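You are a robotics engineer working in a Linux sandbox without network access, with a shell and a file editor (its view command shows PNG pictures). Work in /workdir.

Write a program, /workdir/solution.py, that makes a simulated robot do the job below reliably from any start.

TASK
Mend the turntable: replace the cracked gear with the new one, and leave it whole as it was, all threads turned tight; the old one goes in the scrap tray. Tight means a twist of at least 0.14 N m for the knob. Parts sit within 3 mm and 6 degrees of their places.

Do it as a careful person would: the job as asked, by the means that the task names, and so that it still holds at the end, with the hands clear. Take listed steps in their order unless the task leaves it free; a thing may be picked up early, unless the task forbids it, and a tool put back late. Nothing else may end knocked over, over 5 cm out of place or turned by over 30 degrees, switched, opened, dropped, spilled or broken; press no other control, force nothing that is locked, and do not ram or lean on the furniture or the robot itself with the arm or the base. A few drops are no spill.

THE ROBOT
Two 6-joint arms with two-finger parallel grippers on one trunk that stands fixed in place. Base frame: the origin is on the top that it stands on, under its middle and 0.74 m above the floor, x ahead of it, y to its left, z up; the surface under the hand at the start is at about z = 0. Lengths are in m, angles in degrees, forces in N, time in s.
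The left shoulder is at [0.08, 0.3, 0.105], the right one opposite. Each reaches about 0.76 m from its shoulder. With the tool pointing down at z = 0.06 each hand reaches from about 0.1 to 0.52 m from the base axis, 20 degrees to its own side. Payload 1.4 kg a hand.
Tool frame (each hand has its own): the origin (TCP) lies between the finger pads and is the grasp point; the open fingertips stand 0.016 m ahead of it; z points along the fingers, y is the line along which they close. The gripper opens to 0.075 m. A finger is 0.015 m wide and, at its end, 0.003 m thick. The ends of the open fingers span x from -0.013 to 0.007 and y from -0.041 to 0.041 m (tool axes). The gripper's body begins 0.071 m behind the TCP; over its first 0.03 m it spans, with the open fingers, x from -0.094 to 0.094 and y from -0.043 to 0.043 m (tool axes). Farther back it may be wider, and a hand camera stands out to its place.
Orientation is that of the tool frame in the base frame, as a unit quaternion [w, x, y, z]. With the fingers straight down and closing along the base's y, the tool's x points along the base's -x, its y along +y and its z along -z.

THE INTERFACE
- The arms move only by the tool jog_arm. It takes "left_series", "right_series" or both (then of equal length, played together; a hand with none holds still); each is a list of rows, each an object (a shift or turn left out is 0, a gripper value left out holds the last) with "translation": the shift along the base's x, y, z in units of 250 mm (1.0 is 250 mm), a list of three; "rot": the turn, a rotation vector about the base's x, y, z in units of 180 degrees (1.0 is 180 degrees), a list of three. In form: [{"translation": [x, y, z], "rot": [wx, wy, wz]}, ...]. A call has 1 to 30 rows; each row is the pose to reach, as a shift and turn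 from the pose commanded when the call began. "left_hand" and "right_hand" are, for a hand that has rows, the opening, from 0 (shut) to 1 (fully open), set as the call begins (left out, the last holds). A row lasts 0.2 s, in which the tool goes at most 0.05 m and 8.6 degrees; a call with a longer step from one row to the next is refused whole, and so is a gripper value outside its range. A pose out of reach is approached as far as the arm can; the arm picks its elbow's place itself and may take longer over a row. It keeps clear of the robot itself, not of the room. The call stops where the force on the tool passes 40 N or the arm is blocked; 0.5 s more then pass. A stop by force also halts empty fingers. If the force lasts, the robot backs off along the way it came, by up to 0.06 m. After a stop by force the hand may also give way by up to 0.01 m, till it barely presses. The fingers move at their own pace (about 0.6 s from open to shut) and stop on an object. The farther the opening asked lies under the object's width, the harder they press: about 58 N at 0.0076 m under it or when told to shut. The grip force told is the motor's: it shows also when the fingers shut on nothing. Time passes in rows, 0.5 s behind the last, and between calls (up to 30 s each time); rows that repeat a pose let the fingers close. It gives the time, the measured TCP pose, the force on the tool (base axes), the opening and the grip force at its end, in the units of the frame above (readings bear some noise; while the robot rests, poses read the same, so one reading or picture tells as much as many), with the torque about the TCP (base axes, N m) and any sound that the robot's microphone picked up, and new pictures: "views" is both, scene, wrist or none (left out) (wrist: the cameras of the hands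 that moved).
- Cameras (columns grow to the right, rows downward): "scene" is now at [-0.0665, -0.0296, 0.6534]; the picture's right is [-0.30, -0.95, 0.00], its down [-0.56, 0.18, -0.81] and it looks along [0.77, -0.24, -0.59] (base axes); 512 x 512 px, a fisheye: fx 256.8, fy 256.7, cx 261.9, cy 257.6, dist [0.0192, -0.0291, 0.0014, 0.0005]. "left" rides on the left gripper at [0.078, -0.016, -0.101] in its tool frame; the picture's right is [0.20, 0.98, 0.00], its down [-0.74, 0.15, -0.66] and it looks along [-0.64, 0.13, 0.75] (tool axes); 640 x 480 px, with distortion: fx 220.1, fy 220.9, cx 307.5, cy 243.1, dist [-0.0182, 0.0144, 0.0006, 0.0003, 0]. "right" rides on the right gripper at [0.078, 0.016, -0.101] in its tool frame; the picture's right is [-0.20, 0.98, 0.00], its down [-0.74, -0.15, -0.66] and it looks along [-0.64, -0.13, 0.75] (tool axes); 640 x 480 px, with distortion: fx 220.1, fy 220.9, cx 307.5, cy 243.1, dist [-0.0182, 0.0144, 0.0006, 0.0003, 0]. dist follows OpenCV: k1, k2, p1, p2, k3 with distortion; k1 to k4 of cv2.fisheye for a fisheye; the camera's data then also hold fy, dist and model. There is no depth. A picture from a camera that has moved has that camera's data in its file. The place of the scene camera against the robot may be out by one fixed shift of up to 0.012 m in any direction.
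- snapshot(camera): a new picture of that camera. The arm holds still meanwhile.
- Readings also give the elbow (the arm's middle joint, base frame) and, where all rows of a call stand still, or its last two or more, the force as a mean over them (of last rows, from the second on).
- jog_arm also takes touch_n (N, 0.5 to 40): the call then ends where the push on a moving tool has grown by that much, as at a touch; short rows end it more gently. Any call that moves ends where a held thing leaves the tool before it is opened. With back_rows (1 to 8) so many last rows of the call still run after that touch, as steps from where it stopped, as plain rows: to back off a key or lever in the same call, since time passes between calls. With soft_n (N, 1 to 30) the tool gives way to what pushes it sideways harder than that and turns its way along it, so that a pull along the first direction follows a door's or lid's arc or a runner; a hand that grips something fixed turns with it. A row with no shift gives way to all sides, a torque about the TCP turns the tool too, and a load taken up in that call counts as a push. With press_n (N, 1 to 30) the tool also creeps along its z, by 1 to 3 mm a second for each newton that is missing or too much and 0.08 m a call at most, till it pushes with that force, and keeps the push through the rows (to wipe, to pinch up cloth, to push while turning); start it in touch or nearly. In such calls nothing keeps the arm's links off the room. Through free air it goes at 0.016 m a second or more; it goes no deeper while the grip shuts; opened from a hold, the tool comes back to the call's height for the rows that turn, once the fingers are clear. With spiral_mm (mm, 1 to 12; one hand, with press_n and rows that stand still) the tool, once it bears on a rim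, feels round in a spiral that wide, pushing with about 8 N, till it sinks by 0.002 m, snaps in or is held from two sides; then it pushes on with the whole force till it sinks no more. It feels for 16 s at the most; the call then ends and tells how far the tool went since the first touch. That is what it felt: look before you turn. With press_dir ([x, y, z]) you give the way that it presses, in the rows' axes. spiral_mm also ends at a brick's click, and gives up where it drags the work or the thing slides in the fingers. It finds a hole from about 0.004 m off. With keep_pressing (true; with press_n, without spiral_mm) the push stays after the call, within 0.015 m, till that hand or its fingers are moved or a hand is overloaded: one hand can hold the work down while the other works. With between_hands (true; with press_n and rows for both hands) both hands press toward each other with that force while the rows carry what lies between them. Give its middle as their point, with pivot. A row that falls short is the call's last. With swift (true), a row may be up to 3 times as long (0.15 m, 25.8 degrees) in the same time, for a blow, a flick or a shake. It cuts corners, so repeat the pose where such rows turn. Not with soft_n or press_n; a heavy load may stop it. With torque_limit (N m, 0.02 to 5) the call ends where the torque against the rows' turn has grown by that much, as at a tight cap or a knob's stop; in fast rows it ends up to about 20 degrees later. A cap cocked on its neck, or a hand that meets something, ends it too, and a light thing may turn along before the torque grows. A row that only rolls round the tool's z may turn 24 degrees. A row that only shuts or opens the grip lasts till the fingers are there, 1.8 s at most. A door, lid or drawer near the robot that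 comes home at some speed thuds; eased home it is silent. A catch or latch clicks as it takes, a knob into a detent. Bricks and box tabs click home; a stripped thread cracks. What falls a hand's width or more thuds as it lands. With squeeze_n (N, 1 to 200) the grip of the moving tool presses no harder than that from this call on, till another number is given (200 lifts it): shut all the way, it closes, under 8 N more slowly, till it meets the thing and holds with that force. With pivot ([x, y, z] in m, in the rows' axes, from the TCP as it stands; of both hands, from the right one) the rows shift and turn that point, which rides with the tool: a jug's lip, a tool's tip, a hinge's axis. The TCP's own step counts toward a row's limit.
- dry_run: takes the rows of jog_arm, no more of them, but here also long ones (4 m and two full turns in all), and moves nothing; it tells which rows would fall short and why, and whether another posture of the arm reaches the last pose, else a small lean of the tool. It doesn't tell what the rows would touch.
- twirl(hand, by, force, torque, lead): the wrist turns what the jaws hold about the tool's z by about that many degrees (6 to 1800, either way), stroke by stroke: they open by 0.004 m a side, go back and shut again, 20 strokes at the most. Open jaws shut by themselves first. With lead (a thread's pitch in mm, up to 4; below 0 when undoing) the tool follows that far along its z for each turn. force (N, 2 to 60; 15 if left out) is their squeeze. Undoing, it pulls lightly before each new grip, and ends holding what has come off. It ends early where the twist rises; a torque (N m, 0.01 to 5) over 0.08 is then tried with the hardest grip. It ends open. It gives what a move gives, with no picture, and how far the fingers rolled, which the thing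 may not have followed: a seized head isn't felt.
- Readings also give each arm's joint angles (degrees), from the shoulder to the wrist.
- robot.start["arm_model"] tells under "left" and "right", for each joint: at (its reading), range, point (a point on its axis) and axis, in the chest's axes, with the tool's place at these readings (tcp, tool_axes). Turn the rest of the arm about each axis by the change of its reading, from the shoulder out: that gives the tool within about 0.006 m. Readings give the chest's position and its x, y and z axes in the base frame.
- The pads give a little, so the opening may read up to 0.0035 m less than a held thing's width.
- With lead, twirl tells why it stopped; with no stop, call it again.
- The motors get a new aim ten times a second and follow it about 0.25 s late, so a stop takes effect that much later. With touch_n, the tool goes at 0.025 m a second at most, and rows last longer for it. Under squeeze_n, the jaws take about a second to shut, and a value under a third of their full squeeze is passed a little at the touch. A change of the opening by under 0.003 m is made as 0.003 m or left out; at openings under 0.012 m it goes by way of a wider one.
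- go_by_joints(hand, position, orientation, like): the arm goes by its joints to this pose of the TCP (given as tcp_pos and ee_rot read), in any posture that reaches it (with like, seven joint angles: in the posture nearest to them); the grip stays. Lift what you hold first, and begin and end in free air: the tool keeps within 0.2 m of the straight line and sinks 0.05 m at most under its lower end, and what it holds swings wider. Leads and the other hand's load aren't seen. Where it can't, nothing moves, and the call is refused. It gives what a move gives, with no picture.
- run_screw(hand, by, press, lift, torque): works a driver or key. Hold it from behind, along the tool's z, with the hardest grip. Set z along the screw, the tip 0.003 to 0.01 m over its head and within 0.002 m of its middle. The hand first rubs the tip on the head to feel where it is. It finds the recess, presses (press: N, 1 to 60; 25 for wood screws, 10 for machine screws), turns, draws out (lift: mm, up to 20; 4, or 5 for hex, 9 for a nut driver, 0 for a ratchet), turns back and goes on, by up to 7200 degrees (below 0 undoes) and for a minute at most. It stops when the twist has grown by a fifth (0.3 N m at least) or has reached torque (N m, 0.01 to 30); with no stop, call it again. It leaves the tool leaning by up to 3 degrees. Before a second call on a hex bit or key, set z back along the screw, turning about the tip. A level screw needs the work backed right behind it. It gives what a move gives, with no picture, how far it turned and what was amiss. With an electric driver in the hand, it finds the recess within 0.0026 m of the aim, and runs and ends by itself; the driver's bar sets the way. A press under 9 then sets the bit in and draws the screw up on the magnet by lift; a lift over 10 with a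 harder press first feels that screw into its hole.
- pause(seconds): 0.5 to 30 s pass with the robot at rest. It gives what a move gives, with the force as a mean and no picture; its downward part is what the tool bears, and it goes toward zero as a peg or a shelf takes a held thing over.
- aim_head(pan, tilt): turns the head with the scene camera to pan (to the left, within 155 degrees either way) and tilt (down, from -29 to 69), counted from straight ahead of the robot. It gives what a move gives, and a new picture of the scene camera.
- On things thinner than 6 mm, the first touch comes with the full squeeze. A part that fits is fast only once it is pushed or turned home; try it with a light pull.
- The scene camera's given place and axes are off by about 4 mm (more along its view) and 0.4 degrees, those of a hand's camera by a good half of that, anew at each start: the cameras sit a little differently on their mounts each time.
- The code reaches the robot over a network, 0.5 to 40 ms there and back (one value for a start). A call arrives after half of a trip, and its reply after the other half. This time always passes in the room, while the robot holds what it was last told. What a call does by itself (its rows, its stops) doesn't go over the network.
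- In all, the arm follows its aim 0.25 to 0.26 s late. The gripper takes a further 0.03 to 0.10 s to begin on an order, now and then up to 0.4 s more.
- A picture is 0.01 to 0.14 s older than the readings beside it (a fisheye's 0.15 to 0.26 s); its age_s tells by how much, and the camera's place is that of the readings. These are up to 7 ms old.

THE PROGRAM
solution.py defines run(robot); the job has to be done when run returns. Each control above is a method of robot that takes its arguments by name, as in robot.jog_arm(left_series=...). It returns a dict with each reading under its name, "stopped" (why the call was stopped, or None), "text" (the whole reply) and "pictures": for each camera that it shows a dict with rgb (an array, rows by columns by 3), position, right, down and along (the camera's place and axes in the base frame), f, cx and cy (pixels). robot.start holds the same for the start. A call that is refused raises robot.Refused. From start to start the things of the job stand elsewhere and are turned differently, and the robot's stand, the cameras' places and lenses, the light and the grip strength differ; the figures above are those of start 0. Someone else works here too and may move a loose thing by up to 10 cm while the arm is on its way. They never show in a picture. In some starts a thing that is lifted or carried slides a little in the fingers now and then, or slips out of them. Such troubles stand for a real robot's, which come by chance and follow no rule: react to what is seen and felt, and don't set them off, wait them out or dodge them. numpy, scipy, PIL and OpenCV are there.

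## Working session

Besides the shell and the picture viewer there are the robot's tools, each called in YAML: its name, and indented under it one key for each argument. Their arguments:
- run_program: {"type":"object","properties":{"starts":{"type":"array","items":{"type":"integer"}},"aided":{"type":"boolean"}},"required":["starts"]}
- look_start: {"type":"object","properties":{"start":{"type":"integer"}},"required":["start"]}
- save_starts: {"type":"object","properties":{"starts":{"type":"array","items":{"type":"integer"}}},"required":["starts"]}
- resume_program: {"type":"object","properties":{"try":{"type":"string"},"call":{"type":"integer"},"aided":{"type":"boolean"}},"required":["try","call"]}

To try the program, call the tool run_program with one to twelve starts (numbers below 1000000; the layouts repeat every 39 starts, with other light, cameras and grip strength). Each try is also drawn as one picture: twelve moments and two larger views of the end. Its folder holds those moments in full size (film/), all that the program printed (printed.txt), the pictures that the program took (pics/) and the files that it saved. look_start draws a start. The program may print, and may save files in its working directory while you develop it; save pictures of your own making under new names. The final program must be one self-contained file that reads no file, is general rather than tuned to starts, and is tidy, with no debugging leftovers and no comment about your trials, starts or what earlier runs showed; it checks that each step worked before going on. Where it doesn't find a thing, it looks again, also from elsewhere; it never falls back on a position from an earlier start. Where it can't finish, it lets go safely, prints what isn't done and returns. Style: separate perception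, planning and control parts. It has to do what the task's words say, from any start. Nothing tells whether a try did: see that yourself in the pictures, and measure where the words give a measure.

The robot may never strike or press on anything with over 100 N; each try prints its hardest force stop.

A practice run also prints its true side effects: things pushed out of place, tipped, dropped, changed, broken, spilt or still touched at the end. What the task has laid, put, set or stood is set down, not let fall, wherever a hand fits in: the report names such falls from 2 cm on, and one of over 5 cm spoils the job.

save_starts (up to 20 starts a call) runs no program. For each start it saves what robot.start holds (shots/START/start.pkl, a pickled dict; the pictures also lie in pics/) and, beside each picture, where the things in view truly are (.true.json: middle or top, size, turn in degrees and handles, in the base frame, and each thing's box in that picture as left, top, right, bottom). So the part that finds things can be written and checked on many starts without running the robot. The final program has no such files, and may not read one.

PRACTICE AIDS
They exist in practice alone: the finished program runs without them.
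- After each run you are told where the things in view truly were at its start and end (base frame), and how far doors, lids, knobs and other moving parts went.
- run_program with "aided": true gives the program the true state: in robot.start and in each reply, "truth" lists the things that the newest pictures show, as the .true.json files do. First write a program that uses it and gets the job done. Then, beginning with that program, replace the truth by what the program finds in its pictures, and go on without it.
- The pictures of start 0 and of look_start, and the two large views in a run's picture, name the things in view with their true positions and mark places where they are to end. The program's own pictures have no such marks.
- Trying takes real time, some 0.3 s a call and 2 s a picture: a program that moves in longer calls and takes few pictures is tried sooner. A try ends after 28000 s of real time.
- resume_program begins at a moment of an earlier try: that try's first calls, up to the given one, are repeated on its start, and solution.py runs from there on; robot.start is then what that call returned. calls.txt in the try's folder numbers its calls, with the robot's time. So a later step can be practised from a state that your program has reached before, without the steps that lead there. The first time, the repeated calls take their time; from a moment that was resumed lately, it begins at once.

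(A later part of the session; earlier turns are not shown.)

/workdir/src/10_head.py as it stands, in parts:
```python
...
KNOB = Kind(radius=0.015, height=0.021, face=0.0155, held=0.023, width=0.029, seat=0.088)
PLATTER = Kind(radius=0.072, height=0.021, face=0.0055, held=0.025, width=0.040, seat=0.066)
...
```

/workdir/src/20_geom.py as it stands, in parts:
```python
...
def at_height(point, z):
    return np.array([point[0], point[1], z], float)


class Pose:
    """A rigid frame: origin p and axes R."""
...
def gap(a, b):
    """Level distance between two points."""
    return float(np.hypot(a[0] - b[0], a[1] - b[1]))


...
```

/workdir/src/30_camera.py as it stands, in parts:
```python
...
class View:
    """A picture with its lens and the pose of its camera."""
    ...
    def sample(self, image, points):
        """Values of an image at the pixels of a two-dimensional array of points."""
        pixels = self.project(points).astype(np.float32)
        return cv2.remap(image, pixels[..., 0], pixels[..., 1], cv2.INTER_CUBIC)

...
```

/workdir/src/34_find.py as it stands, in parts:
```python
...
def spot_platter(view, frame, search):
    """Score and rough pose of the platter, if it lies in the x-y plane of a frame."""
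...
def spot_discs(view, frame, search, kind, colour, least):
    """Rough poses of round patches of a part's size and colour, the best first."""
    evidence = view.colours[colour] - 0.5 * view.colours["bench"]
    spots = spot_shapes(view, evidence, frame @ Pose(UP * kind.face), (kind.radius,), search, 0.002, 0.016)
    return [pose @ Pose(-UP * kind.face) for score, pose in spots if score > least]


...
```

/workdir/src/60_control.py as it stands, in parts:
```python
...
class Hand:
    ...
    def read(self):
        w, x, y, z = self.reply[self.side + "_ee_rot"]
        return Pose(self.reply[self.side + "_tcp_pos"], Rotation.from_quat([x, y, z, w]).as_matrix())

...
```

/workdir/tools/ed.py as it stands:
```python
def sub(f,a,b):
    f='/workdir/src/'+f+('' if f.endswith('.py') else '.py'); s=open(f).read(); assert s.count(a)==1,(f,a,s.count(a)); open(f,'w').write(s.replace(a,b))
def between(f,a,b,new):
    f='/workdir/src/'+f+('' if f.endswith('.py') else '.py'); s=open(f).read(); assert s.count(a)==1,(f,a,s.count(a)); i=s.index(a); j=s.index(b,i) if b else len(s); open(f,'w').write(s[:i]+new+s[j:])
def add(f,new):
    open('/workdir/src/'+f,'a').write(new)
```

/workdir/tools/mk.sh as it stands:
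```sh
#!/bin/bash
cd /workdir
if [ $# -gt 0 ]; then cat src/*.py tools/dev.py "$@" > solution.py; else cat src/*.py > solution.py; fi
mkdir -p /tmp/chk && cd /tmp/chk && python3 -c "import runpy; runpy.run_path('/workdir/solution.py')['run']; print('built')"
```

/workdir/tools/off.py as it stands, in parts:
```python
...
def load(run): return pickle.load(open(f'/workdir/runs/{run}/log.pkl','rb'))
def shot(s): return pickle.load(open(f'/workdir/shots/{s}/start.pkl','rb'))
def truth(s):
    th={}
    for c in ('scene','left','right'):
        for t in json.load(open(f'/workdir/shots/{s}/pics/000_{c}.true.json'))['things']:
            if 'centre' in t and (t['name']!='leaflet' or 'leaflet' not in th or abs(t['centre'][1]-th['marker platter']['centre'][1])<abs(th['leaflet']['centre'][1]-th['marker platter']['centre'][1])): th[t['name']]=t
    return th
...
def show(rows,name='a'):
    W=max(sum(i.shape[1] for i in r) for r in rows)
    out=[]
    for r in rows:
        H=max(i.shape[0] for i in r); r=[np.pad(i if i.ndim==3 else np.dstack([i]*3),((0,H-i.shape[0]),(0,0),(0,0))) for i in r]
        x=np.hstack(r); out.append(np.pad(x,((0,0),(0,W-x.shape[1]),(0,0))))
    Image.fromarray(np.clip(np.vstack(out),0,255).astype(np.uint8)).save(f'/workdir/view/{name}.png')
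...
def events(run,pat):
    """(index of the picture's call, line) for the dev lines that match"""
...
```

```bash
cd /workdir && cat src/30_camera.py | sed -n 1,140p; python3 - <<'E'
exec(open('/workdir/tools/off.py').read())
run='067_start390'; L=load(run)
ev=events(run,'new gear (True|False)')
print([(i,l[2:26]) for i,l in ev][:16])
ims=[L[i][2]['pictures']['right']['rgb'] for i in (174,176,218,226)]
show([ims[:2],ims[2:]])
E
```

```text
# -------------------------------------------------------------- perception

class View:
    """A picture with its lens and the pose of its camera."""

    def __init__(self, picture):
        self.rgb = np.ascontiguousarray(picture["rgb"], np.uint8)
        self.red = self.rgb[..., 0].astype(np.float32)
        axes = np.array([picture["right"], picture["down"], picture["along"]], float).T
        self.told = Pose(picture["position"], Rotation.from_matrix(axes).as_matrix())
        self.pose = self.told
        self.focal = np.array([picture["f"], picture.get("fy", picture["f"])], float)
        self.centre = np.array([picture["cx"], picture["cy"]], float)
        self.dist = np.array(picture["dist"], float)
        self.fisheye = picture.get("model") == "fisheye"
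        self.shown = np.ones_like(self.red)    # zero where the robot itself may be in the way

    def project(self, points):
        """Pixels of points in the base frame; what lies behind the lens falls outside the picture."""
        x, y, z = np.moveaxis((np.asarray(points, float) - self.pose.p) @ self.pose.R, -1, 0)
        k = self.dist
        if self.fisheye:
            r = np.maximum(np.hypot(x, y), 1e-12)
            t = np.minimum(np.arctan2(r, z), 1.5)
            gain = t * (1 + k[0] * t ** 2 + k[1] * t ** 4 + k[2] * t ** 6 + k[3] * t ** 8) / r
            u, v = x * gain, y * gain
        else:
            z = np.maximum(z, 0.3 * np.hypot(x, y) + 1e-9)
            x, y = x / z, y / z
            r2 = x * x + y * y
            gain = 1 + k[0] * r2 + k[1] * r2 ** 2 + k[4] * r2 ** 3
            u = x * gain + 2 * k[2] * x * y + k[3] * (r2 + 2 * x * x)
            v = y * gain + k[2] * (r2 + 2 * y * y) + 2 * k[3] * x * y
        return np.stack([u, v], -1) * self.focal + self.centre

    def sample(self, image, points):
        """Values of an image at the pixels of a two-dimensional array of points."""
        pixels = self.project(points).astype(np.float32)
        return cv2.remap(image, pixels[..., 0], pixels[..., 1], cv2.INTER_CUBIC)

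    @cached_property
    def colours(self):
        """Masks of the colours that matter, judged against the green of the bench to cancel the camera's cast."""
        r, g, b = np.moveaxis(np.log(cv2.GaussianBlur(self.rgb.astype(np.float32), (0, 0), 0.6) + 2), -1, 0)
        red, blue, lit = r - g, b - g, np.maximum(r, g) > np.log(22)
        green = lit & (red < -0.1) & (red > -0.45) & (blue < -0.02) & (blue > -0.35)
        bench = [np.median(c[green]) for c in (red, blue, g)] if green.sum() > 2000 else (-0.23, -0.14, 4.7)
        red, blue, bright = red - bench[0], blue - bench[1], g - bench[2]
        paint = np.clip((0.31 * red - 0.55 * blue) / 0.4, 0, 1.3) * (bright > -0.3)    # the share of yellow line
        bare = np.hypot(red - 0.31 * paint, blue + 0.55 * paint) < 0.115
        masks = {"bench": bare & (bright > -0.9),
                 "white": (np.hypot(red - 0.25, blue - 0.11) < 0.18) & ~bare & (bright > -0.7),
                 "tan": (red > 0.36) & (blue < -0.2) & ~bare, "orange": (red > 0.62) & (blue < -0.35),
                 "red": (red > np.clip(0.65 - blue, 0.6, 0.75)) & (blue > -0.35)}
        return {name: (mask & lit).astype(np.float32) for name, mask in masks.items()}

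    def hide(self, points):
        self.shown *= 1 - self.silhouette(points)

    def shows(self, point):
        return self.sample(self.shown, np.reshape(point, (1, 1, 3)))[0, 0] > 0.5

    def silhouette(self, points):
        """Mask of the pixels that a convex body through these points covers."""
        mask = np.zeros(self.red.shape, np.uint8)
        hull = cv2.convexHull(np.round(self.project(points) * 16).astype(np.int32))
        return cv2.fillConvexPoly(mask, hull, 1, cv2.LINE_8, 4).astype(np.float32)


def peak(scores):
    """Value of the highest score and its offset from the middle of the array, to a part of a cell."""
    i, j = np.unravel_index(np.argmax(scores), scores.shape)
    if not (0 < i < scores.shape[0] - 1 and 0 < j < scores.shape[1] - 1):
        return -1.0, np.zeros(2)
    fine = [0.5 * (a - c) / (a - 2 * b + c - 1e-9) for a, b, c in (scores[i - 1:i + 2, j], scores[i, j - 1:j + 2])]
    return float(scores[i, j]), np.array([i, j]) + fine - (np.array(scores.shape) - 1) / 2
[(170, 'measure new gear True [2'), (173, 'measure new gear True [2'), (175, 'measure new gear False ['), (175, 'measure new gear True [2'), (183, 'grip new gear True [4.5 '), (183, 'grip new gear True [4.8 '), (188, 'grip new gear True [4.4 '), (194, 'measure new gear True [2'), (198, 'measure new gear True [2'), (201, 'measure new gear True [2'), (203, 'measure new gear True [2'), (207, 'grip new gear True [1.0 '), (210, 'grip new gear False [1.0'), (218, 'measure new gear False ['), (224, 'measure new gear False ['), (295, 'measure new gear False [')]Traceback (most recent call last):
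  File "<stdin>", line 5, in <module>
KeyError: 'right'
```

```bash
cd /workdir && python3 - <<'E'
exec(open('/workdir/tools/off.py').read())
run='067_start390'; L=load(run)
snaps=[i for i,l in enumerate(L) if l[0]=='snapshot' and l[1]['camera']=='right' and 165<i<312]
print(snaps)
ims=[L[i][2]['pictures']['right']['rgb'] for i in (175,210,218,224)]
show([ims[:2],ims[2:]])
E
```

```text
[170, 173, 175, 176, 183, 184, 188, 194, 198, 201, 203, 207, 210, 218, 224, 226, 239, 243, 247, 251, 255, 260, 265, 269, 273, 277, 281, 286, 291, 295, 298, 302, 305, 307, 308]
```

View /workdir/view/a.png

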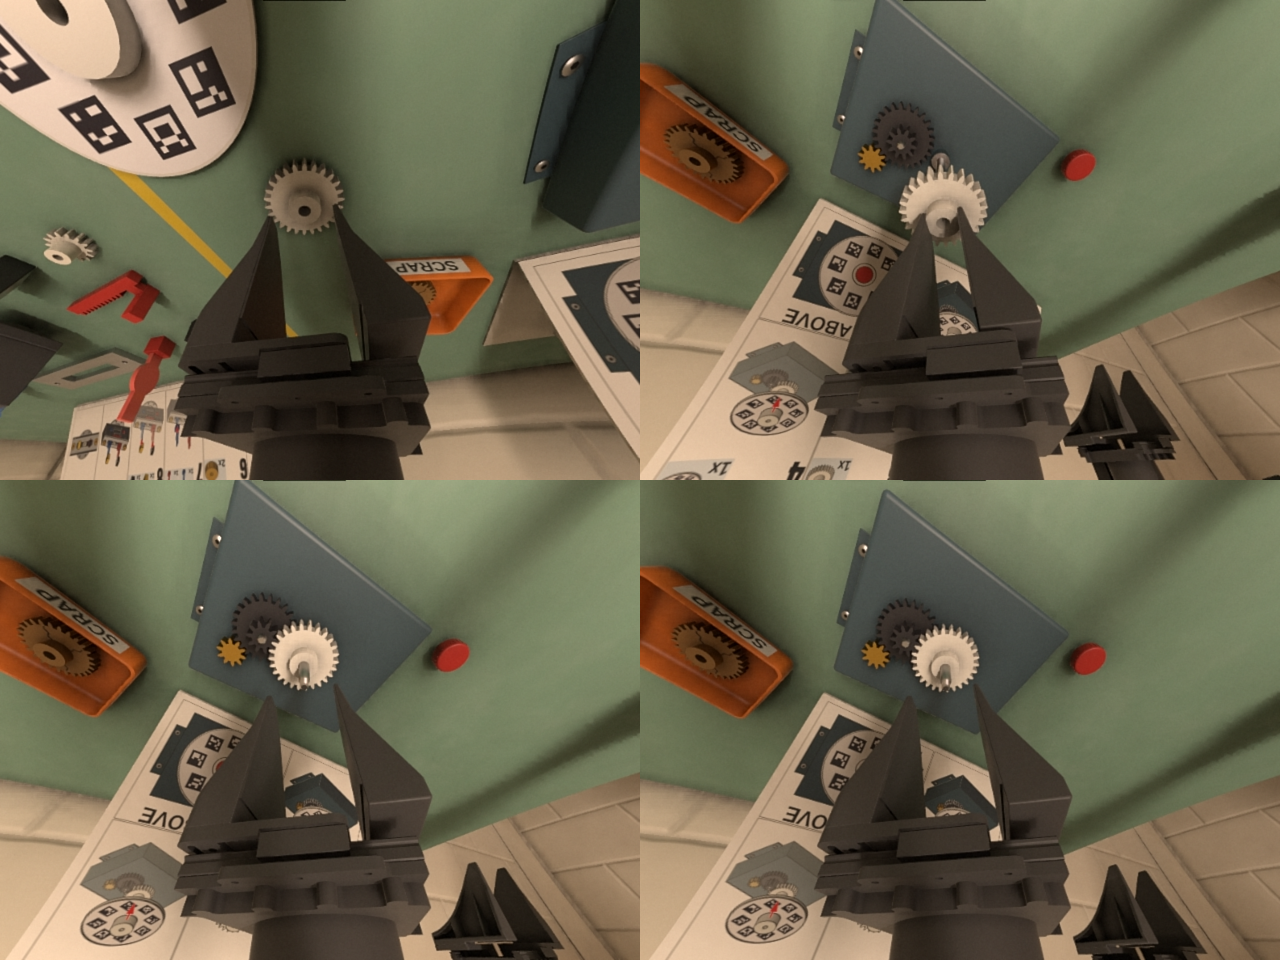

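```bash
cd /workdir && python3 - <<'E'
exec(open('/workdir/tools/off.py').read())
run='067_start390'; L=load(run)
rows=[]
for i,(u,v),(bu,bv) in ((175,(322,190),(420,120)),(210,(310,190),(480,60)),(218,(320,165),(500,60)),(224,(320,165),(500,60))):
    V=View(L[i][2]['pictures']['right'])
    r,g,b=np.moveaxis(np.log(cv2.GaussianBlur(V.rgb.astype(np.float32),(0,0),0.6)+2),-1,0)
    red,blue,lit=r-g,b-g,np.maximum(r,g)>np.log(22)
    green=lit&(red<-0.1)&(red>-0.45)&(blue<-0.02)&(blue>-0.35)
    print(i,green.sum(),[round(float(np.median(c[green])),3) for c in (red,blue,g)],'gear',V.rgb[v,u],round(red[v,u],3),round(blue[v,u],3),'bench',V.rgb[bv,bu],round(red[bv,bu],3),round(blue[bv,bu],3))
    c=V.colours; rows.append(cv2.resize(np.dstack([c['white'],c['bench'],c['tan']])*255,None,fx=.5,fy=.5))
V=View(L[0][2]['pictures']['scene']); c=V.colours
show([rows[:2]+[cv2.resize(V.rgb,(240,240))],rows[2:]+[cv2.resize(np.dstack([c['white'],c['bench'],c['tan']])*255,(240,240))]])
E
```

```text
175 12490 [-0.125, -0.199, 3.544] gear [99 82 61] 0.19 -0.286 bench [115 124  93] -0.075 -0.283
210 286 [-0.102, -0.291, 4.791] gear [206 179 150] 0.143 -0.175 bench [102 109  82] -0.062 -0.286
218 133 [-0.101, -0.289, 4.854] gear [231 199 165] 0.147 -0.181 bench [111 117  87] -0.054 -0.287
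224 262 [-0.102, -0.293, 4.773] gear [215 186 155] 0.146 -0.179 bench [103 110  82] -0.064 -0.284
```

View /workdir/view/a.png

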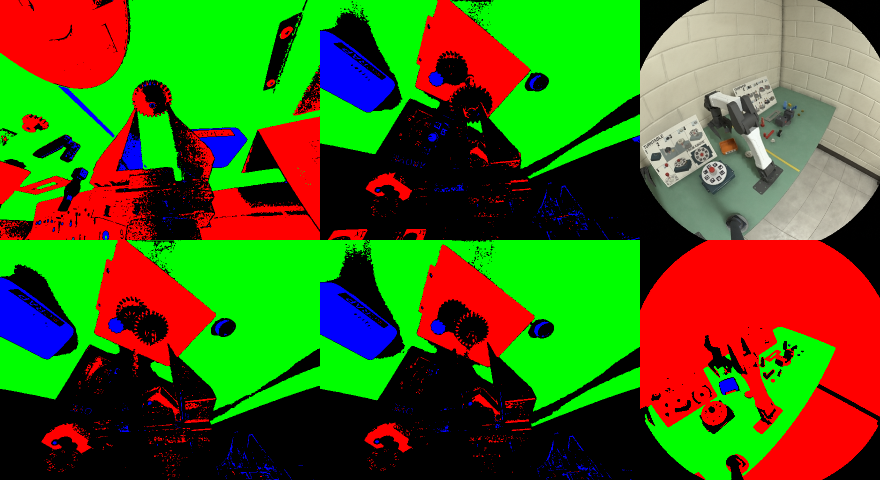

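```bash
cd /workdir && ls runs/067_start390/pics | head -8; cat > tools/cast.py <<'E'
exec(open('/workdir/tools/off.py').read())
seen={}
for d in sorted(glob.glob('/workdir/runs/*_start*'))+sorted(glob.glob('/workdir/shots/*')):
    s=int(re.search(r'(\d+)$',d).group(1))
    if os.path.exists(d+'/pics/000_scene.png'): seen.setdefault(s,d)
out=[]
for s,d in sorted(seen.items()):
    for c in ('scene','left','right'):
        f=f'{d}/pics/000_{c}.png'
        if not os.path.exists(f): continue
        rgb=np.array(Image.open(f).convert('RGB')).astype(np.float32)
        r,g,b=np.moveaxis(np.log(cv2.GaussianBlur(rgb,(0,0),0.6)+2),-1,0); red,blue=r-g,b-g
        m=(g>np.log(40))&(-(red+blue)/2>0.09)&(np.abs(red-blue+0.09)<0.6)
        if m.sum()<2000: out.append((s,c,np.nan,np.nan,np.nan,m.sum())); continue
        out.append((s,c,np.median(red[m]),np.median(blue[m]),np.median(g[m]),m.sum()))
pickle.dump(out,open('/workdir/view/cast.pkl','wb'))
print(len(seen),len(out))
for c in ('scene','left','right'):
    A=np.array([o[2:] for o in out if o[1]==c],float); S=np.array([o[0] for o in out if o[1]==c])
    print(c,'nan',np.isnan(A[:,0]).sum()); ok=~np.isnan(A[:,0]); A=A[ok]; S=S[ok]
    for n,v in (('red',A[:,0]),('blue',A[:,1]),('green',-(A[:,0]+A[:,1])/2),('warm',A[:,0]-A[:,1]),('g',A[:,2]),('n',A[:,3])):
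        print('  ',n,np.percentile(v,[0,1,5,50,95,99,100]).round(3),'sd %.3f'%v.std(),S[v.argmin()],S[v.argmax()])
E
python3 tools/cast.py
```

```text
000_left.json
000_left.png
000_right.json
000_right.png
000_scene.json
000_scene.png
001_scene.json
001_scene.png
181 543
scene nan 0
   red [-0.337 -0.309 -0.274 -0.222 -0.165 -0.153 -0.143] sd 0.034 6 201
   blue [-0.258 -0.226 -0.21  -0.153 -0.09  -0.068 -0.06 ] sd 0.036 179 16
   green [0.142 0.153 0.165 0.185 0.208 0.213 0.215] sd 0.014 422 147
   warm [-0.27  -0.223 -0.177 -0.072  0.035  0.061  0.11 ] sd 0.065 6 179
   g [4.454 4.609 4.698 4.836 5.01  5.048 5.106] sd 0.098 230 28
   n [40997.  41376.  48619.  58202.  64395.  66698.4 67253. ] sd 4588.350 188 174
left nan 0
   red [-0.334 -0.31  -0.268 -0.212 -0.152 -0.124 -0.114] sd 0.037 11 109
   blue [-0.289 -0.256 -0.236 -0.163 -0.105 -0.08  -0.063] sd 0.040 201 16
   green [0.157 0.16  0.167 0.188 0.218 0.226 0.229] sd 0.015 180 6
   warm [-0.258 -0.217 -0.153 -0.048  0.064  0.114  0.174] sd 0.071 16 109
   g [4.082 4.219 4.334 4.806 5.047 5.105 5.131] sd 0.198 6 28
   n [ 22187.  29521.  48473. 128953. 167508. 171733. 172742.] sd 33990.522 185 225
right nan 0
   red [-0.299 -0.288 -0.274 -0.211 -0.162 -0.143 -0.064] sd 0.034 15 390
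   blue [-0.289 -0.236 -0.219 -0.156 -0.107 -0.093 -0.075] sd 0.035 390 422
   green [0.152 0.157 0.164 0.186 0.206 0.212 0.223] sd 0.013 216 147
   warm [-0.213 -0.186 -0.157 -0.064  0.046  0.073  0.225] sd 0.064 422 390
   g [4.518 4.533 4.605 4.82  5.054 5.114 5.212] sd 0.137 222 167
   n [ 98345.   99759.2 104947.  130806.  157458.  162025.  168825. ] sd 16327.207 402 230
```

```bash
cd /workdir && python3 - <<'E'
exec(open('/workdir/tools/ed.py').read())
sub('30_camera','''        green = lit & (red < -0.1) & (red > -0.45) & (blue < -0.02) & (blue > -0.35)
''','''        green = lit & (np.abs(red + blue + 0.38) < 0.2) & (np.abs(red - blue) < 0.5)    # a cast trades red for blue
''')
E
cat > tools/cast2.py <<'E'
exec(open('/workdir/tools/off.py').read())
import random; random.seed(1)
files=[f for b in ('057','061','062','067') for f in glob.glob(f'/workdir/runs/{b}_*/pics/*.png')]
files=random.sample(files,900); D=[]
for f in files:
    rgb=np.array(Image.open(f).convert('RGB')).astype(np.float32)
    r,g,b=np.moveaxis(np.log(cv2.GaussianBlur(rgb,(0,0),0.6)+2),-1,0); red,blue,lit=r-g,b-g,np.maximum(r,g)>np.log(22)
    old=lit&(red<-0.1)&(red>-0.45)&(blue<-0.02)&(blue>-0.35)
    new=lit&(np.abs(red+blue+0.38)<0.2)&(np.abs(red-blue)<0.5)
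    D.append([np.median(c[new])-np.median(c[old]) for c in (red,blue,g)]+[new.sum(),old.sum()])
D=np.array(D)
for k,n in enumerate(('red','blue','g','n new','n old')): print(n,np.percentile(D[:,k],[0,1,5,50,95,99,100]).round(3))
for i in np.argsort(-np.abs(D[:,:2]).max(1)-0.1*np.abs(D[:,2]))[:25]:
    if '390' not in files[i]: print(files[i][14:],D[i].round(3))
E
python3 tools/cast2.py
```

```text
red [-0.004 -0.002 -0.001  0.     0.004  0.041  0.062]
blue [-0.129 -0.055 -0.002 -0.     0.002  0.004  0.012]
g [-0.203 -0.142 -0.061 -0.008 -0.001  0.662  1.126]
n new [ 49391.    54928.44  59767.65 127384.5  164349.35 178125.75 189846.  ]
n old [    12.      192.94  54022.8  119952.   151147.1  164804.54 178147.  ]
062_start182/pics/019_right.png [     0.01      -0.016     -0.193 120818.     87382.   ]
061_start192/pics/192_right.png [     0.003     -0.003     -0.203 167651.    134350.   ]
057_start224/pics/019_right.png [    0.004    -0.008    -0.149 86835.    73407.   ]
```

save_starts:
  starts: [1000,1001,1002,1003,1004,1005,1006,1007,1008,1009,1010,1011,1012,1013,1014,1015,1016,1017,1018,1019]

```text
shots/1000: start.pkl, pics/000_scene.true.json, pics/000_right.true.json, pics/000_left.true.json
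shots/1001: start.pkl, pics/000_scene.true.json, pics/000_right.true.json, pics/000_left.true.json
shots/1002: start.pkl, pics/000_scene.true.json, pics/000_right.true.json, pics/000_left.true.json
shots/1003: start.pkl, pics/000_scene.true.json, pics/000_right.true.json, pics/000_left.true.json
shots/1004: start.pkl, pics/000_scene.true.json, pics/000_right.true.json, pics/000_left.true.json
shots/1005: start.pkl, pics/000_scene.true.json, pics/000_right.true.json, pics/000_left.true.json
shots/1006: start.pkl, pics/000_scene.true.json, pics/000_right.true.json, pics/000_left.true.json
shots/1007: start.pkl, pics/000_scene.true.json, pics/000_right.true.json, pics/000_left.true.json
shots/1008: start.pkl, pics/000_scene.true.json, pics/000_right.true.json, pics/000_left.true.json
shots/1009: start.pkl, pics/000_scene.true.json, pics/000_right.true.json, pics/000_left.true.json
shots/1010: start.pkl, pics/000_scene.true.json, pics/000_right.true.json, pics/000_left.true.json
shots/1011: start.pkl, pics/000_scene.true.json, pics/000_right.true.json, pics/000_left.true.json
shots/1012: start.pkl, pics/000_scene.true.json, pics/000_right.true.json, pics/000_left.true.json
shots/1013: start.pkl, pics/000_scene.true.json, pics/000_right.true.json, pics/000_left.true.json
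shots/1014: start.pkl, pics/000_scene.true.json, pics/000_right.true.json, pics/000_left.true.json
shots/1015: start.pkl, pics/000_scene.true.json, pics/000_right.true.json, pics/000_left.true.json
shots/1016: start.pkl, pics/000_scene.true.json, pics/000_right.true.json, pics/000_left.true.json
shots/1017: start.pkl, pics/000_scene.true.json, pics/000_right.true.json, pics/000_left.true.json
shots/1018: start.pkl, pics/000_scene.true.json, pics/000_right.true.json, pics/000_left.true.json
shots/1019: start.pkl, pics/000_scene.true.json, pics/000_right.true.json, pics/000_left.true.json
```

save_starts:
  starts: [1023,1024,1025,1026,1027,1028,1029,1030,1031,1032,1033,1034,1035,1036,1037,1038,1039,1040,1041,1042]

```text
shots/1023: start.pkl, pics/000_scene.true.json, pics/000_right.true.json, pics/000_left.true.json
shots/1024: start.pkl, pics/000_scene.true.json, pics/000_right.true.json, pics/000_left.true.json
shots/1025: start.pkl, pics/000_scene.true.json, pics/000_right.true.json, pics/000_left.true.json
shots/1026: start.pkl, pics/000_scene.true.json, pics/000_right.true.json, pics/000_left.true.json
shots/1027: start.pkl, pics/000_scene.true.json, pics/000_right.true.json, pics/000_left.true.json
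shots/1028: start.pkl, pics/000_scene.true.json, pics/000_right.true.json, pics/000_left.true.json
shots/1029: start.pkl, pics/000_scene.true.json, pics/000_right.true.json, pics/000_left.true.json
shots/1030: start.pkl, pics/000_scene.true.json, pics/000_right.true.json, pics/000_left.true.json
shots/1031: start.pkl, pics/000_scene.true.json, pics/000_right.true.json, pics/000_left.true.json
shots/1032: start.pkl, pics/000_scene.true.json, pics/000_right.true.json, pics/000_left.true.json
shots/1033: start.pkl, pics/000_scene.true.json, pics/000_right.true.json, pics/000_left.true.json
shots/1034: start.pkl, pics/000_scene.true.json, pics/000_right.true.json, pics/000_left.true.json
shots/1035: start.pkl, pics/000_scene.true.json, pics/000_right.true.json, pics/000_left.true.json
shots/1036: start.pkl, pics/000_scene.true.json, pics/000_right.true.json, pics/000_left.true.json
shots/1037: start.pkl, pics/000_scene.true.json, pics/000_right.true.json, pics/000_left.true.json
shots/1038: start.pkl, pics/000_scene.true.json, pics/000_right.true.json, pics/000_left.true.json
shots/1039: start.pkl, pics/000_scene.true.json, pics/000_right.true.json, pics/000_left.true.json
shots/1040: start.pkl, pics/000_scene.true.json, pics/000_right.true.json, pics/000_left.true.json
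shots/1041: start.pkl, pics/000_scene.true.json, pics/000_right.true.json, pics/000_left.true.json
shots/1042: start.pkl, pics/000_scene.true.json, pics/000_right.true.json, pics/000_left.true.json
```

save_starts:
  starts: [1043,1044,1045,1046,1047,1048,1049,1050,1051,1052,1053,1054,1055,1056,1057,1058,1059,1062,1063,1064]

```text
shots/1043: start.pkl, pics/000_scene.true.json, pics/000_right.true.json, pics/000_left.true.json
shots/1044: start.pkl, pics/000_scene.true.json, pics/000_right.true.json, pics/000_left.true.json
shots/1045: start.pkl, pics/000_scene.true.json, pics/000_right.true.json, pics/000_left.true.json
shots/1046: start.pkl, pics/000_scene.true.json, pics/000_right.true.json, pics/000_left.true.json
shots/1047: start.pkl, pics/000_scene.true.json, pics/000_right.true.json, pics/000_left.true.json
shots/1048: start.pkl, pics/000_scene.true.json, pics/000_right.true.json, pics/000_left.true.json
shots/1049: start.pkl, pics/000_scene.true.json, pics/000_right.true.json, pics/000_left.true.json
shots/1050: start.pkl, pics/000_scene.true.json, pics/000_right.true.json, pics/000_left.true.json
shots/1051: start.pkl, pics/000_scene.true.json, pics/000_right.true.json, pics/000_left.true.json
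shots/1052: start.pkl, pics/000_scene.true.json, pics/000_right.true.json, pics/000_left.true.json
shots/1053: start.pkl, pics/000_scene.true.json, pics/000_right.true.json, pics/000_left.true.json
shots/1054: start.pkl, pics/000_scene.true.json, pics/000_right.true.json, pics/000_left.true.json
shots/1055: start.pkl, pics/000_scene.true.json, pics/000_right.true.json, pics/000_left.true.json
shots/1056: start.pkl, pics/000_scene.true.json, pics/000_right.true.json, pics/000_left.true.json
shots/1057: start.pkl, pics/000_scene.true.json, pics/000_right.true.json, pics/000_left.true.json
shots/1058: start.pkl, pics/000_scene.true.json, pics/000_right.true.json, pics/000_left.true.json
shots/1059: start.pkl, pics/000_scene.true.json, pics/000_right.true.json, pics/000_left.true.json
shots/1062: start.pkl, pics/000_scene.true.json, pics/000_right.true.json, pics/000_left.true.json
shots/1063: start.pkl, pics/000_scene.true.json, pics/000_right.true.json, pics/000_left.true.json
shots/1064: start.pkl, pics/000_scene.true.json, pics/000_right.true.json, pics/000_left.true.json
```

save_starts:
  starts: [1065,1066,1067,1068,1069,1070,1071,1072,1073,1074,1075,1076,1077,1078,1079,1080,1081,1082,1083,1084]

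```text
shots/1065: start.pkl, pics/000_scene.true.json, pics/000_right.true.json, pics/000_left.true.json
shots/1066: start.pkl, pics/000_scene.true.json, pics/000_right.true.json, pics/000_left.true.json
shots/1067: start.pkl, pics/000_scene.true.json, pics/000_right.true.json, pics/000_left.true.json
shots/1068: start.pkl, pics/000_scene.true.json, pics/000_right.true.json, pics/000_left.true.json
shots/1069: start.pkl, pics/000_scene.true.json, pics/000_right.true.json, pics/000_left.true.json
shots/1070: start.pkl, pics/000_scene.true.json, pics/000_right.true.json, pics/000_left.true.json
shots/1071: start.pkl, pics/000_scene.true.json, pics/000_right.true.json, pics/000_left.true.json
shots/1072: start.pkl, pics/000_scene.true.json, pics/000_right.true.json, pics/000_left.true.json
shots/1073: start.pkl, pics/000_scene.true.json, pics/000_right.true.json, pics/000_left.true.json
shots/1074: start.pkl, pics/000_scene.true.json, pics/000_right.true.json, pics/000_left.true.json
shots/1075: start.pkl, pics/000_scene.true.json, pics/000_right.true.json, pics/000_left.true.json
shots/1076: start.pkl, pics/000_scene.true.json, pics/000_right.true.json, pics/000_left.true.json
shots/1077: start.pkl, pics/000_scene.true.json, pics/000_right.true.json, pics/000_left.true.json
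shots/1078: start.pkl, pics/000_scene.true.json, pics/000_right.true.json, pics/000_left.true.json
shots/1079: start.pkl, pics/000_scene.true.json, pics/000_right.true.json, pics/000_left.true.json
shots/1080: start.pkl, pics/000_scene.true.json, pics/000_right.true.json, pics/000_left.true.json
shots/1081: start.pkl, pics/000_scene.true.json, pics/000_right.true.json, pics/000_left.true.json
shots/1082: start.pkl, pics/000_scene.true.json, pics/000_right.true.json, pics/000_left.true.json
shots/1083: start.pkl, pics/000_scene.true.json, pics/000_right.true.json, pics/000_left.true.json
shots/1084: start.pkl, pics/000_scene.true.json, pics/000_right.true.json, pics/000_left.true.json
```

save_starts:
  starts: [1085,1086,1087,1088,1089,1090,1091,1092,1093,1094,1095,1096,1097,1098,1101,1102,1103,1104,1105,1106]

```text
shots/1085: start.pkl, pics/000_scene.true.json, pics/000_right.true.json, pics/000_left.true.json
shots/1086: start.pkl, pics/000_scene.true.json, pics/000_right.true.json, pics/000_left.true.json
shots/1087: start.pkl, pics/000_scene.true.json, pics/000_right.true.json, pics/000_left.true.json
shots/1088: start.pkl, pics/000_scene.true.json, pics/000_right.true.json, pics/000_left.true.json
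shots/1089: start.pkl, pics/000_scene.true.json, pics/000_right.true.json, pics/000_left.true.json
shots/1090: start.pkl, pics/000_scene.true.json, pics/000_right.true.json, pics/000_left.true.json
shots/1091: start.pkl, pics/000_scene.true.json, pics/000_right.true.json, pics/000_left.true.json
shots/1092: start.pkl, pics/000_scene.true.json, pics/000_right.true.json, pics/000_left.true.json
shots/1093: start.pkl, pics/000_scene.true.json, pics/000_right.true.json, pics/000_left.true.json
shots/1094: start.pkl, pics/000_scene.true.json, pics/000_right.true.json, pics/000_left.true.json
shots/1095: start.pkl, pics/000_scene.true.json, pics/000_right.true.json, pics/000_left.true.json
shots/1096: start.pkl, pics/000_scene.true.json, pics/000_right.true.json, pics/000_left.true.json
shots/1097: start.pkl, pics/000_scene.true.json, pics/000_right.true.json, pics/000_left.true.json
shots/1098: start.pkl, pics/000_scene.true.json, pics/000_right.true.json, pics/000_left.true.json
shots/1101: start.pkl, pics/000_scene.true.json, pics/000_right.true.json, pics/000_left.true.json
shots/1102: start.pkl, pics/000_scene.true.json, pics/000_right.true.json, pics/000_left.true.json
shots/1103: start.pkl, pics/000_scene.true.json, pics/000_right.true.json, pics/000_left.true.json
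shots/1104: start.pkl, pics/000_scene.true.json, pics/000_right.true.json, pics/000_left.true.json
shots/1105: start.pkl, pics/000_scene.true.json, pics/000_right.true.json, pics/000_left.true.json
shots/1106: start.pkl, pics/000_scene.true.json, pics/000_right.true.json, pics/000_left.true.json
```

save_starts:
  starts: [1107,1108,1109,1110,1111,1112,1113,1114,1115,1116,1117,1118,1119,1120,1121,1122,1123,1124,1125,1126]

```text
shots/1107: start.pkl, pics/000_scene.true.json, pics/000_right.true.json, pics/000_left.true.json
shots/1108: start.pkl, pics/000_scene.true.json, pics/000_right.true.json, pics/000_left.true.json
shots/1109: start.pkl, pics/000_scene.true.json, pics/000_right.true.json, pics/000_left.true.json
shots/1110: start.pkl, pics/000_scene.true.json, pics/000_right.true.json, pics/000_left.true.json
shots/1111: start.pkl, pics/000_scene.true.json, pics/000_right.true.json, pics/000_left.true.json
shots/1112: start.pkl, pics/000_scene.true.json, pics/000_right.true.json, pics/000_left.true.json
shots/1113: start.pkl, pics/000_scene.true.json, pics/000_right.true.json, pics/000_left.true.json
shots/1114: start.pkl, pics/000_scene.true.json, pics/000_right.true.json, pics/000_left.true.json
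shots/1115: start.pkl, pics/000_scene.true.json, pics/000_right.true.json, pics/000_left.true.json
shots/1116: start.pkl, pics/000_scene.true.json, pics/000_right.true.json, pics/000_left.true.json
shots/1117: start.pkl, pics/000_scene.true.json, pics/000_right.true.json, pics/000_left.true.json
shots/1118: start.pkl, pics/000_scene.true.json, pics/000_right.true.json, pics/000_left.true.json
shots/1119: start.pkl, pics/000_scene.true.json, pics/000_right.true.json, pics/000_left.true.json
shots/1120: start.pkl, pics/000_scene.true.json, pics/000_right.true.json, pics/000_left.true.json
shots/1121: start.pkl, pics/000_scene.true.json, pics/000_right.true.json, pics/000_left.true.json
shots/1122: start.pkl, pics/000_scene.true.json, pics/000_right.true.json, pics/000_left.true.json
shots/1123: start.pkl, pics/000_scene.true.json, pics/000_right.true.json, pics/000_left.true.json
shots/1124: start.pkl, pics/000_scene.true.json, pics/000_right.true.json, pics/000_left.true.json
shots/1125: start.pkl, pics/000_scene.true.json, pics/000_right.true.json, pics/000_left.true.json
shots/1126: start.pkl, pics/000_scene.true.json, pics/000_right.true.json, pics/000_left.true.json
```

save_starts:
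  starts: [1127,1128,1129,1130,1131,1132,1133,1134,1135,1136,1137,1140,1141,1142,1143,1144,1145,1146,1147,1148]

```text
shots/1127: start.pkl, pics/000_scene.true.json, pics/000_right.true.json, pics/000_left.true.json
shots/1128: start.pkl, pics/000_scene.true.json, pics/000_right.true.json, pics/000_left.true.json
shots/1129: start.pkl, pics/000_scene.true.json, pics/000_right.true.json, pics/000_left.true.json
shots/1130: start.pkl, pics/000_scene.true.json, pics/000_right.true.json, pics/000_left.true.json
shots/1131: start.pkl, pics/000_scene.true.json, pics/000_right.true.json, pics/000_left.true.json
shots/1132: start.pkl, pics/000_scene.true.json, pics/000_right.true.json, pics/000_left.true.json
shots/1133: start.pkl, pics/000_scene.true.json, pics/000_right.true.json, pics/000_left.true.json
shots/1134: start.pkl, pics/000_scene.true.json, pics/000_right.true.json, pics/000_left.true.json
shots/1135: start.pkl, pics/000_scene.true.json, pics/000_right.true.json, pics/000_left.true.json
shots/1136: start.pkl, pics/000_scene.true.json, pics/000_right.true.json, pics/000_left.true.json
shots/1137: start.pkl, pics/000_scene.true.json, pics/000_right.true.json, pics/000_left.true.json
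shots/1140: start.pkl, pics/000_scene.true.json, pics/000_right.true.json, pics/000_left.true.json
shots/1141: start.pkl, pics/000_scene.true.json, pics/000_right.true.json, pics/000_left.true.json
shots/1142: start.pkl, pics/000_scene.true.json, pics/000_right.true.json, pics/000_left.true.json
shots/1143: start.pkl, pics/000_scene.true.json, pics/000_right.true.json, pics/000_left.true.json
shots/1144: start.pkl, pics/000_scene.true.json, pics/000_right.true.json, pics/000_left.true.json
shots/1145: start.pkl, pics/000_scene.true.json, pics/000_right.true.json, pics/000_left.true.json
shots/1146: start.pkl, pics/000_scene.true.json, pics/000_right.true.json, pics/000_left.true.json
shots/1147: start.pkl, pics/000_scene.true.json, pics/000_right.true.json, pics/000_left.true.json
shots/1148: start.pkl, pics/000_scene.true.json, pics/000_right.true.json, pics/000_left.true.json
```

save_starts:
  starts: [1149,1150,1151,1152,1153,1154,1155,1156,1157,1158,1159,1160,1161,1162,1163,1164,1165,1166,1167,1168]

```text
shots/1149: start.pkl, pics/000_scene.true.json, pics/000_right.true.json, pics/000_left.true.json
shots/1150: start.pkl, pics/000_scene.true.json, pics/000_right.true.json, pics/000_left.true.json
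shots/1151: start.pkl, pics/000_scene.true.json, pics/000_right.true.json, pics/000_left.true.json
shots/1152: start.pkl, pics/000_scene.true.json, pics/000_right.true.json, pics/000_left.true.json
shots/1153: start.pkl, pics/000_scene.true.json, pics/000_right.true.json, pics/000_left.true.json
shots/1154: start.pkl, pics/000_scene.true.json, pics/000_right.true.json, pics/000_left.true.json
shots/1155: start.pkl, pics/000_scene.true.json, pics/000_right.true.json, pics/000_left.true.json
shots/1156: start.pkl, pics/000_scene.true.json, pics/000_right.true.json, pics/000_left.true.json
shots/1157: start.pkl, pics/000_scene.true.json, pics/000_right.true.json, pics/000_left.true.json
shots/1158: start.pkl, pics/000_scene.true.json, pics/000_right.true.json, pics/000_left.true.json
shots/1159: start.pkl, pics/000_scene.true.json, pics/000_right.true.json, pics/000_left.true.json
shots/1160: start.pkl, pics/000_scene.true.json, pics/000_right.true.json, pics/000_left.true.json
shots/1161: start.pkl, pics/000_scene.true.json, pics/000_right.true.json, pics/000_left.true.json
shots/1162: start.pkl, pics/000_scene.true.json, pics/000_right.true.json, pics/000_left.true.json
shots/1163: start.pkl, pics/000_scene.true.json, pics/000_right.true.json, pics/000_left.true.json
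shots/1164: start.pkl, pics/000_scene.true.json, pics/000_right.true.json, pics/000_left.true.json
shots/1165: start.pkl, pics/000_scene.true.json, pics/000_right.true.json, pics/000_left.true.json
shots/1166: start.pkl, pics/000_scene.true.json, pics/000_right.true.json, pics/000_left.true.json
shots/1167: start.pkl, pics/000_scene.true.json, pics/000_right.true.json, pics/000_left.true.json
shots/1168: start.pkl, pics/000_scene.true.json, pics/000_right.true.json, pics/000_left.true.json
```

```bash
cd /workdir && cat > tools/tails.py <<'E'
exec(open('/workdir/tools/off.py').read())
from multiprocessing import Pool
def one(s):
    st=shot(s); th=truth(s%39); side='left' if th['marker platter']['centre'][1]>0 else 'right'; row=[s]
    for c in (side,'scene'):
        rgb=st['pictures'][c]['rgb'].astype(np.float32)
        r,g,b=np.moveaxis(np.log(cv2.GaussianBlur(rgb,(0,0),0.6)+2),-1,0); red,blue=r-g,b-g
        m=(g>np.log(40))&(np.abs(red+blue+0.38)<0.2)&(np.abs(red-blue)<0.5)
        G=rgb[...,1]; me=ndimage.binary_erosion(m,iterations=4)
        grain=np.median(np.abs(G-cv2.GaussianBlur(G,(0,0),2))[me])
        g1=np.hypot(*np.gradient(cv2.GaussianBlur(G,(0,0),0.5))); g2=np.hypot(*np.gradient(cv2.GaussianBlur(G,(0,0),2)))
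        e=g2>np.percentile(g2,97); sharp=np.percentile(g1[e],90)/np.percentile(g2[e],90)
        row+=[np.median(red[m])-np.median(blue[m]),np.median(g[m]),grain,sharp,(rgb.max(2)>=254).mean()]
    v=View(st['pictures']['scene']); score,p=spot_platter(v,Pose([0.3,0,PLATTER.seat]),0.6)
    knob=spot_discs(v,Pose(at_height(p.p,KNOB.seat)),0.02,KNOB,'red',0.4)
    return row+[score,gap(p.p,np.array(th['marker platter']['centre'])),len(knob)]
S=[int(d.split('/')[-1]) for d in glob.glob('/workdir/shots/1[01]??')]
A=np.array(Pool(4).map(one,S))
names='warm g grain sharp sat'.split(); names=['hand '+n for n in names]+['scene '+n for n in names]+['score','err','knob']
for k,n in enumerate(names,1):
    o=np.argsort(A[:,k]); print('%-12s'%n,np.percentile(A[:,k],[0,5,50,95,100]).round(3),A[o[:3],0].astype(int),A[o[-3:],0].astype(int))
print('not found',A[(A[:,-3]<=0.45)|(A[:,-1]==0)][:,[0,-3,-2,-1]])
E
python3 tools/tails.py; python3 tools/lint.py; tools/mk.sh tools/x6.py
```

```text
hand warm    [-0.246 -0.143 -0.049  0.045  0.12 ] [1156 1067 1168] [1128 1048 1014]
hand g       [4.513 4.597 4.844 5.114 5.325] [1072 1150 1054] [1121 1124 1085]
hand grain   [0.478 0.513 0.844 1.616 1.724] [1087 1068 1079] [1104 1082 1146]
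hand sharp   [1.781 1.88  2.343 2.688 2.792] [1109 1068 1045] [1066 1014 1165]
hand sat     [0.    0.    0.    0.021 0.104] [1096 1140 1155] [1119 1146 1085]
scene warm   [-0.236 -0.152 -0.06   0.049  0.132] [1092 1168 1072] [1013 1052 1094]
scene g      [4.554 4.706 4.847 5.02  5.242] [1048 1168 1009] [1146 1131 1058]
scene grain  [0.564 0.623 0.957 1.654 1.784] [1093 1081 1122] [1073 1089 1030]
scene sharp  [1.969 2.008 2.268 2.645 2.752] [1118 1113 1032] [1127 1130 1096]
scene sat    [0.    0.    0.    0.01  0.295] [1096 1140 1155] [1146 1131 1058]
score        [0.553 0.583 0.679 0.766 0.78 ] [1039 1094 1112] [1056 1076 1130]
err          [0.001 0.002 0.007 0.013 0.019] [1076 1115 1071] [1046 1011 1005]
knob         [1. 1. 1. 1. 1.] [1096 1039 1140] [1103 1014 1098]
not found []
undefined set() set()
unused [] []
long [] lines 1662
built
```

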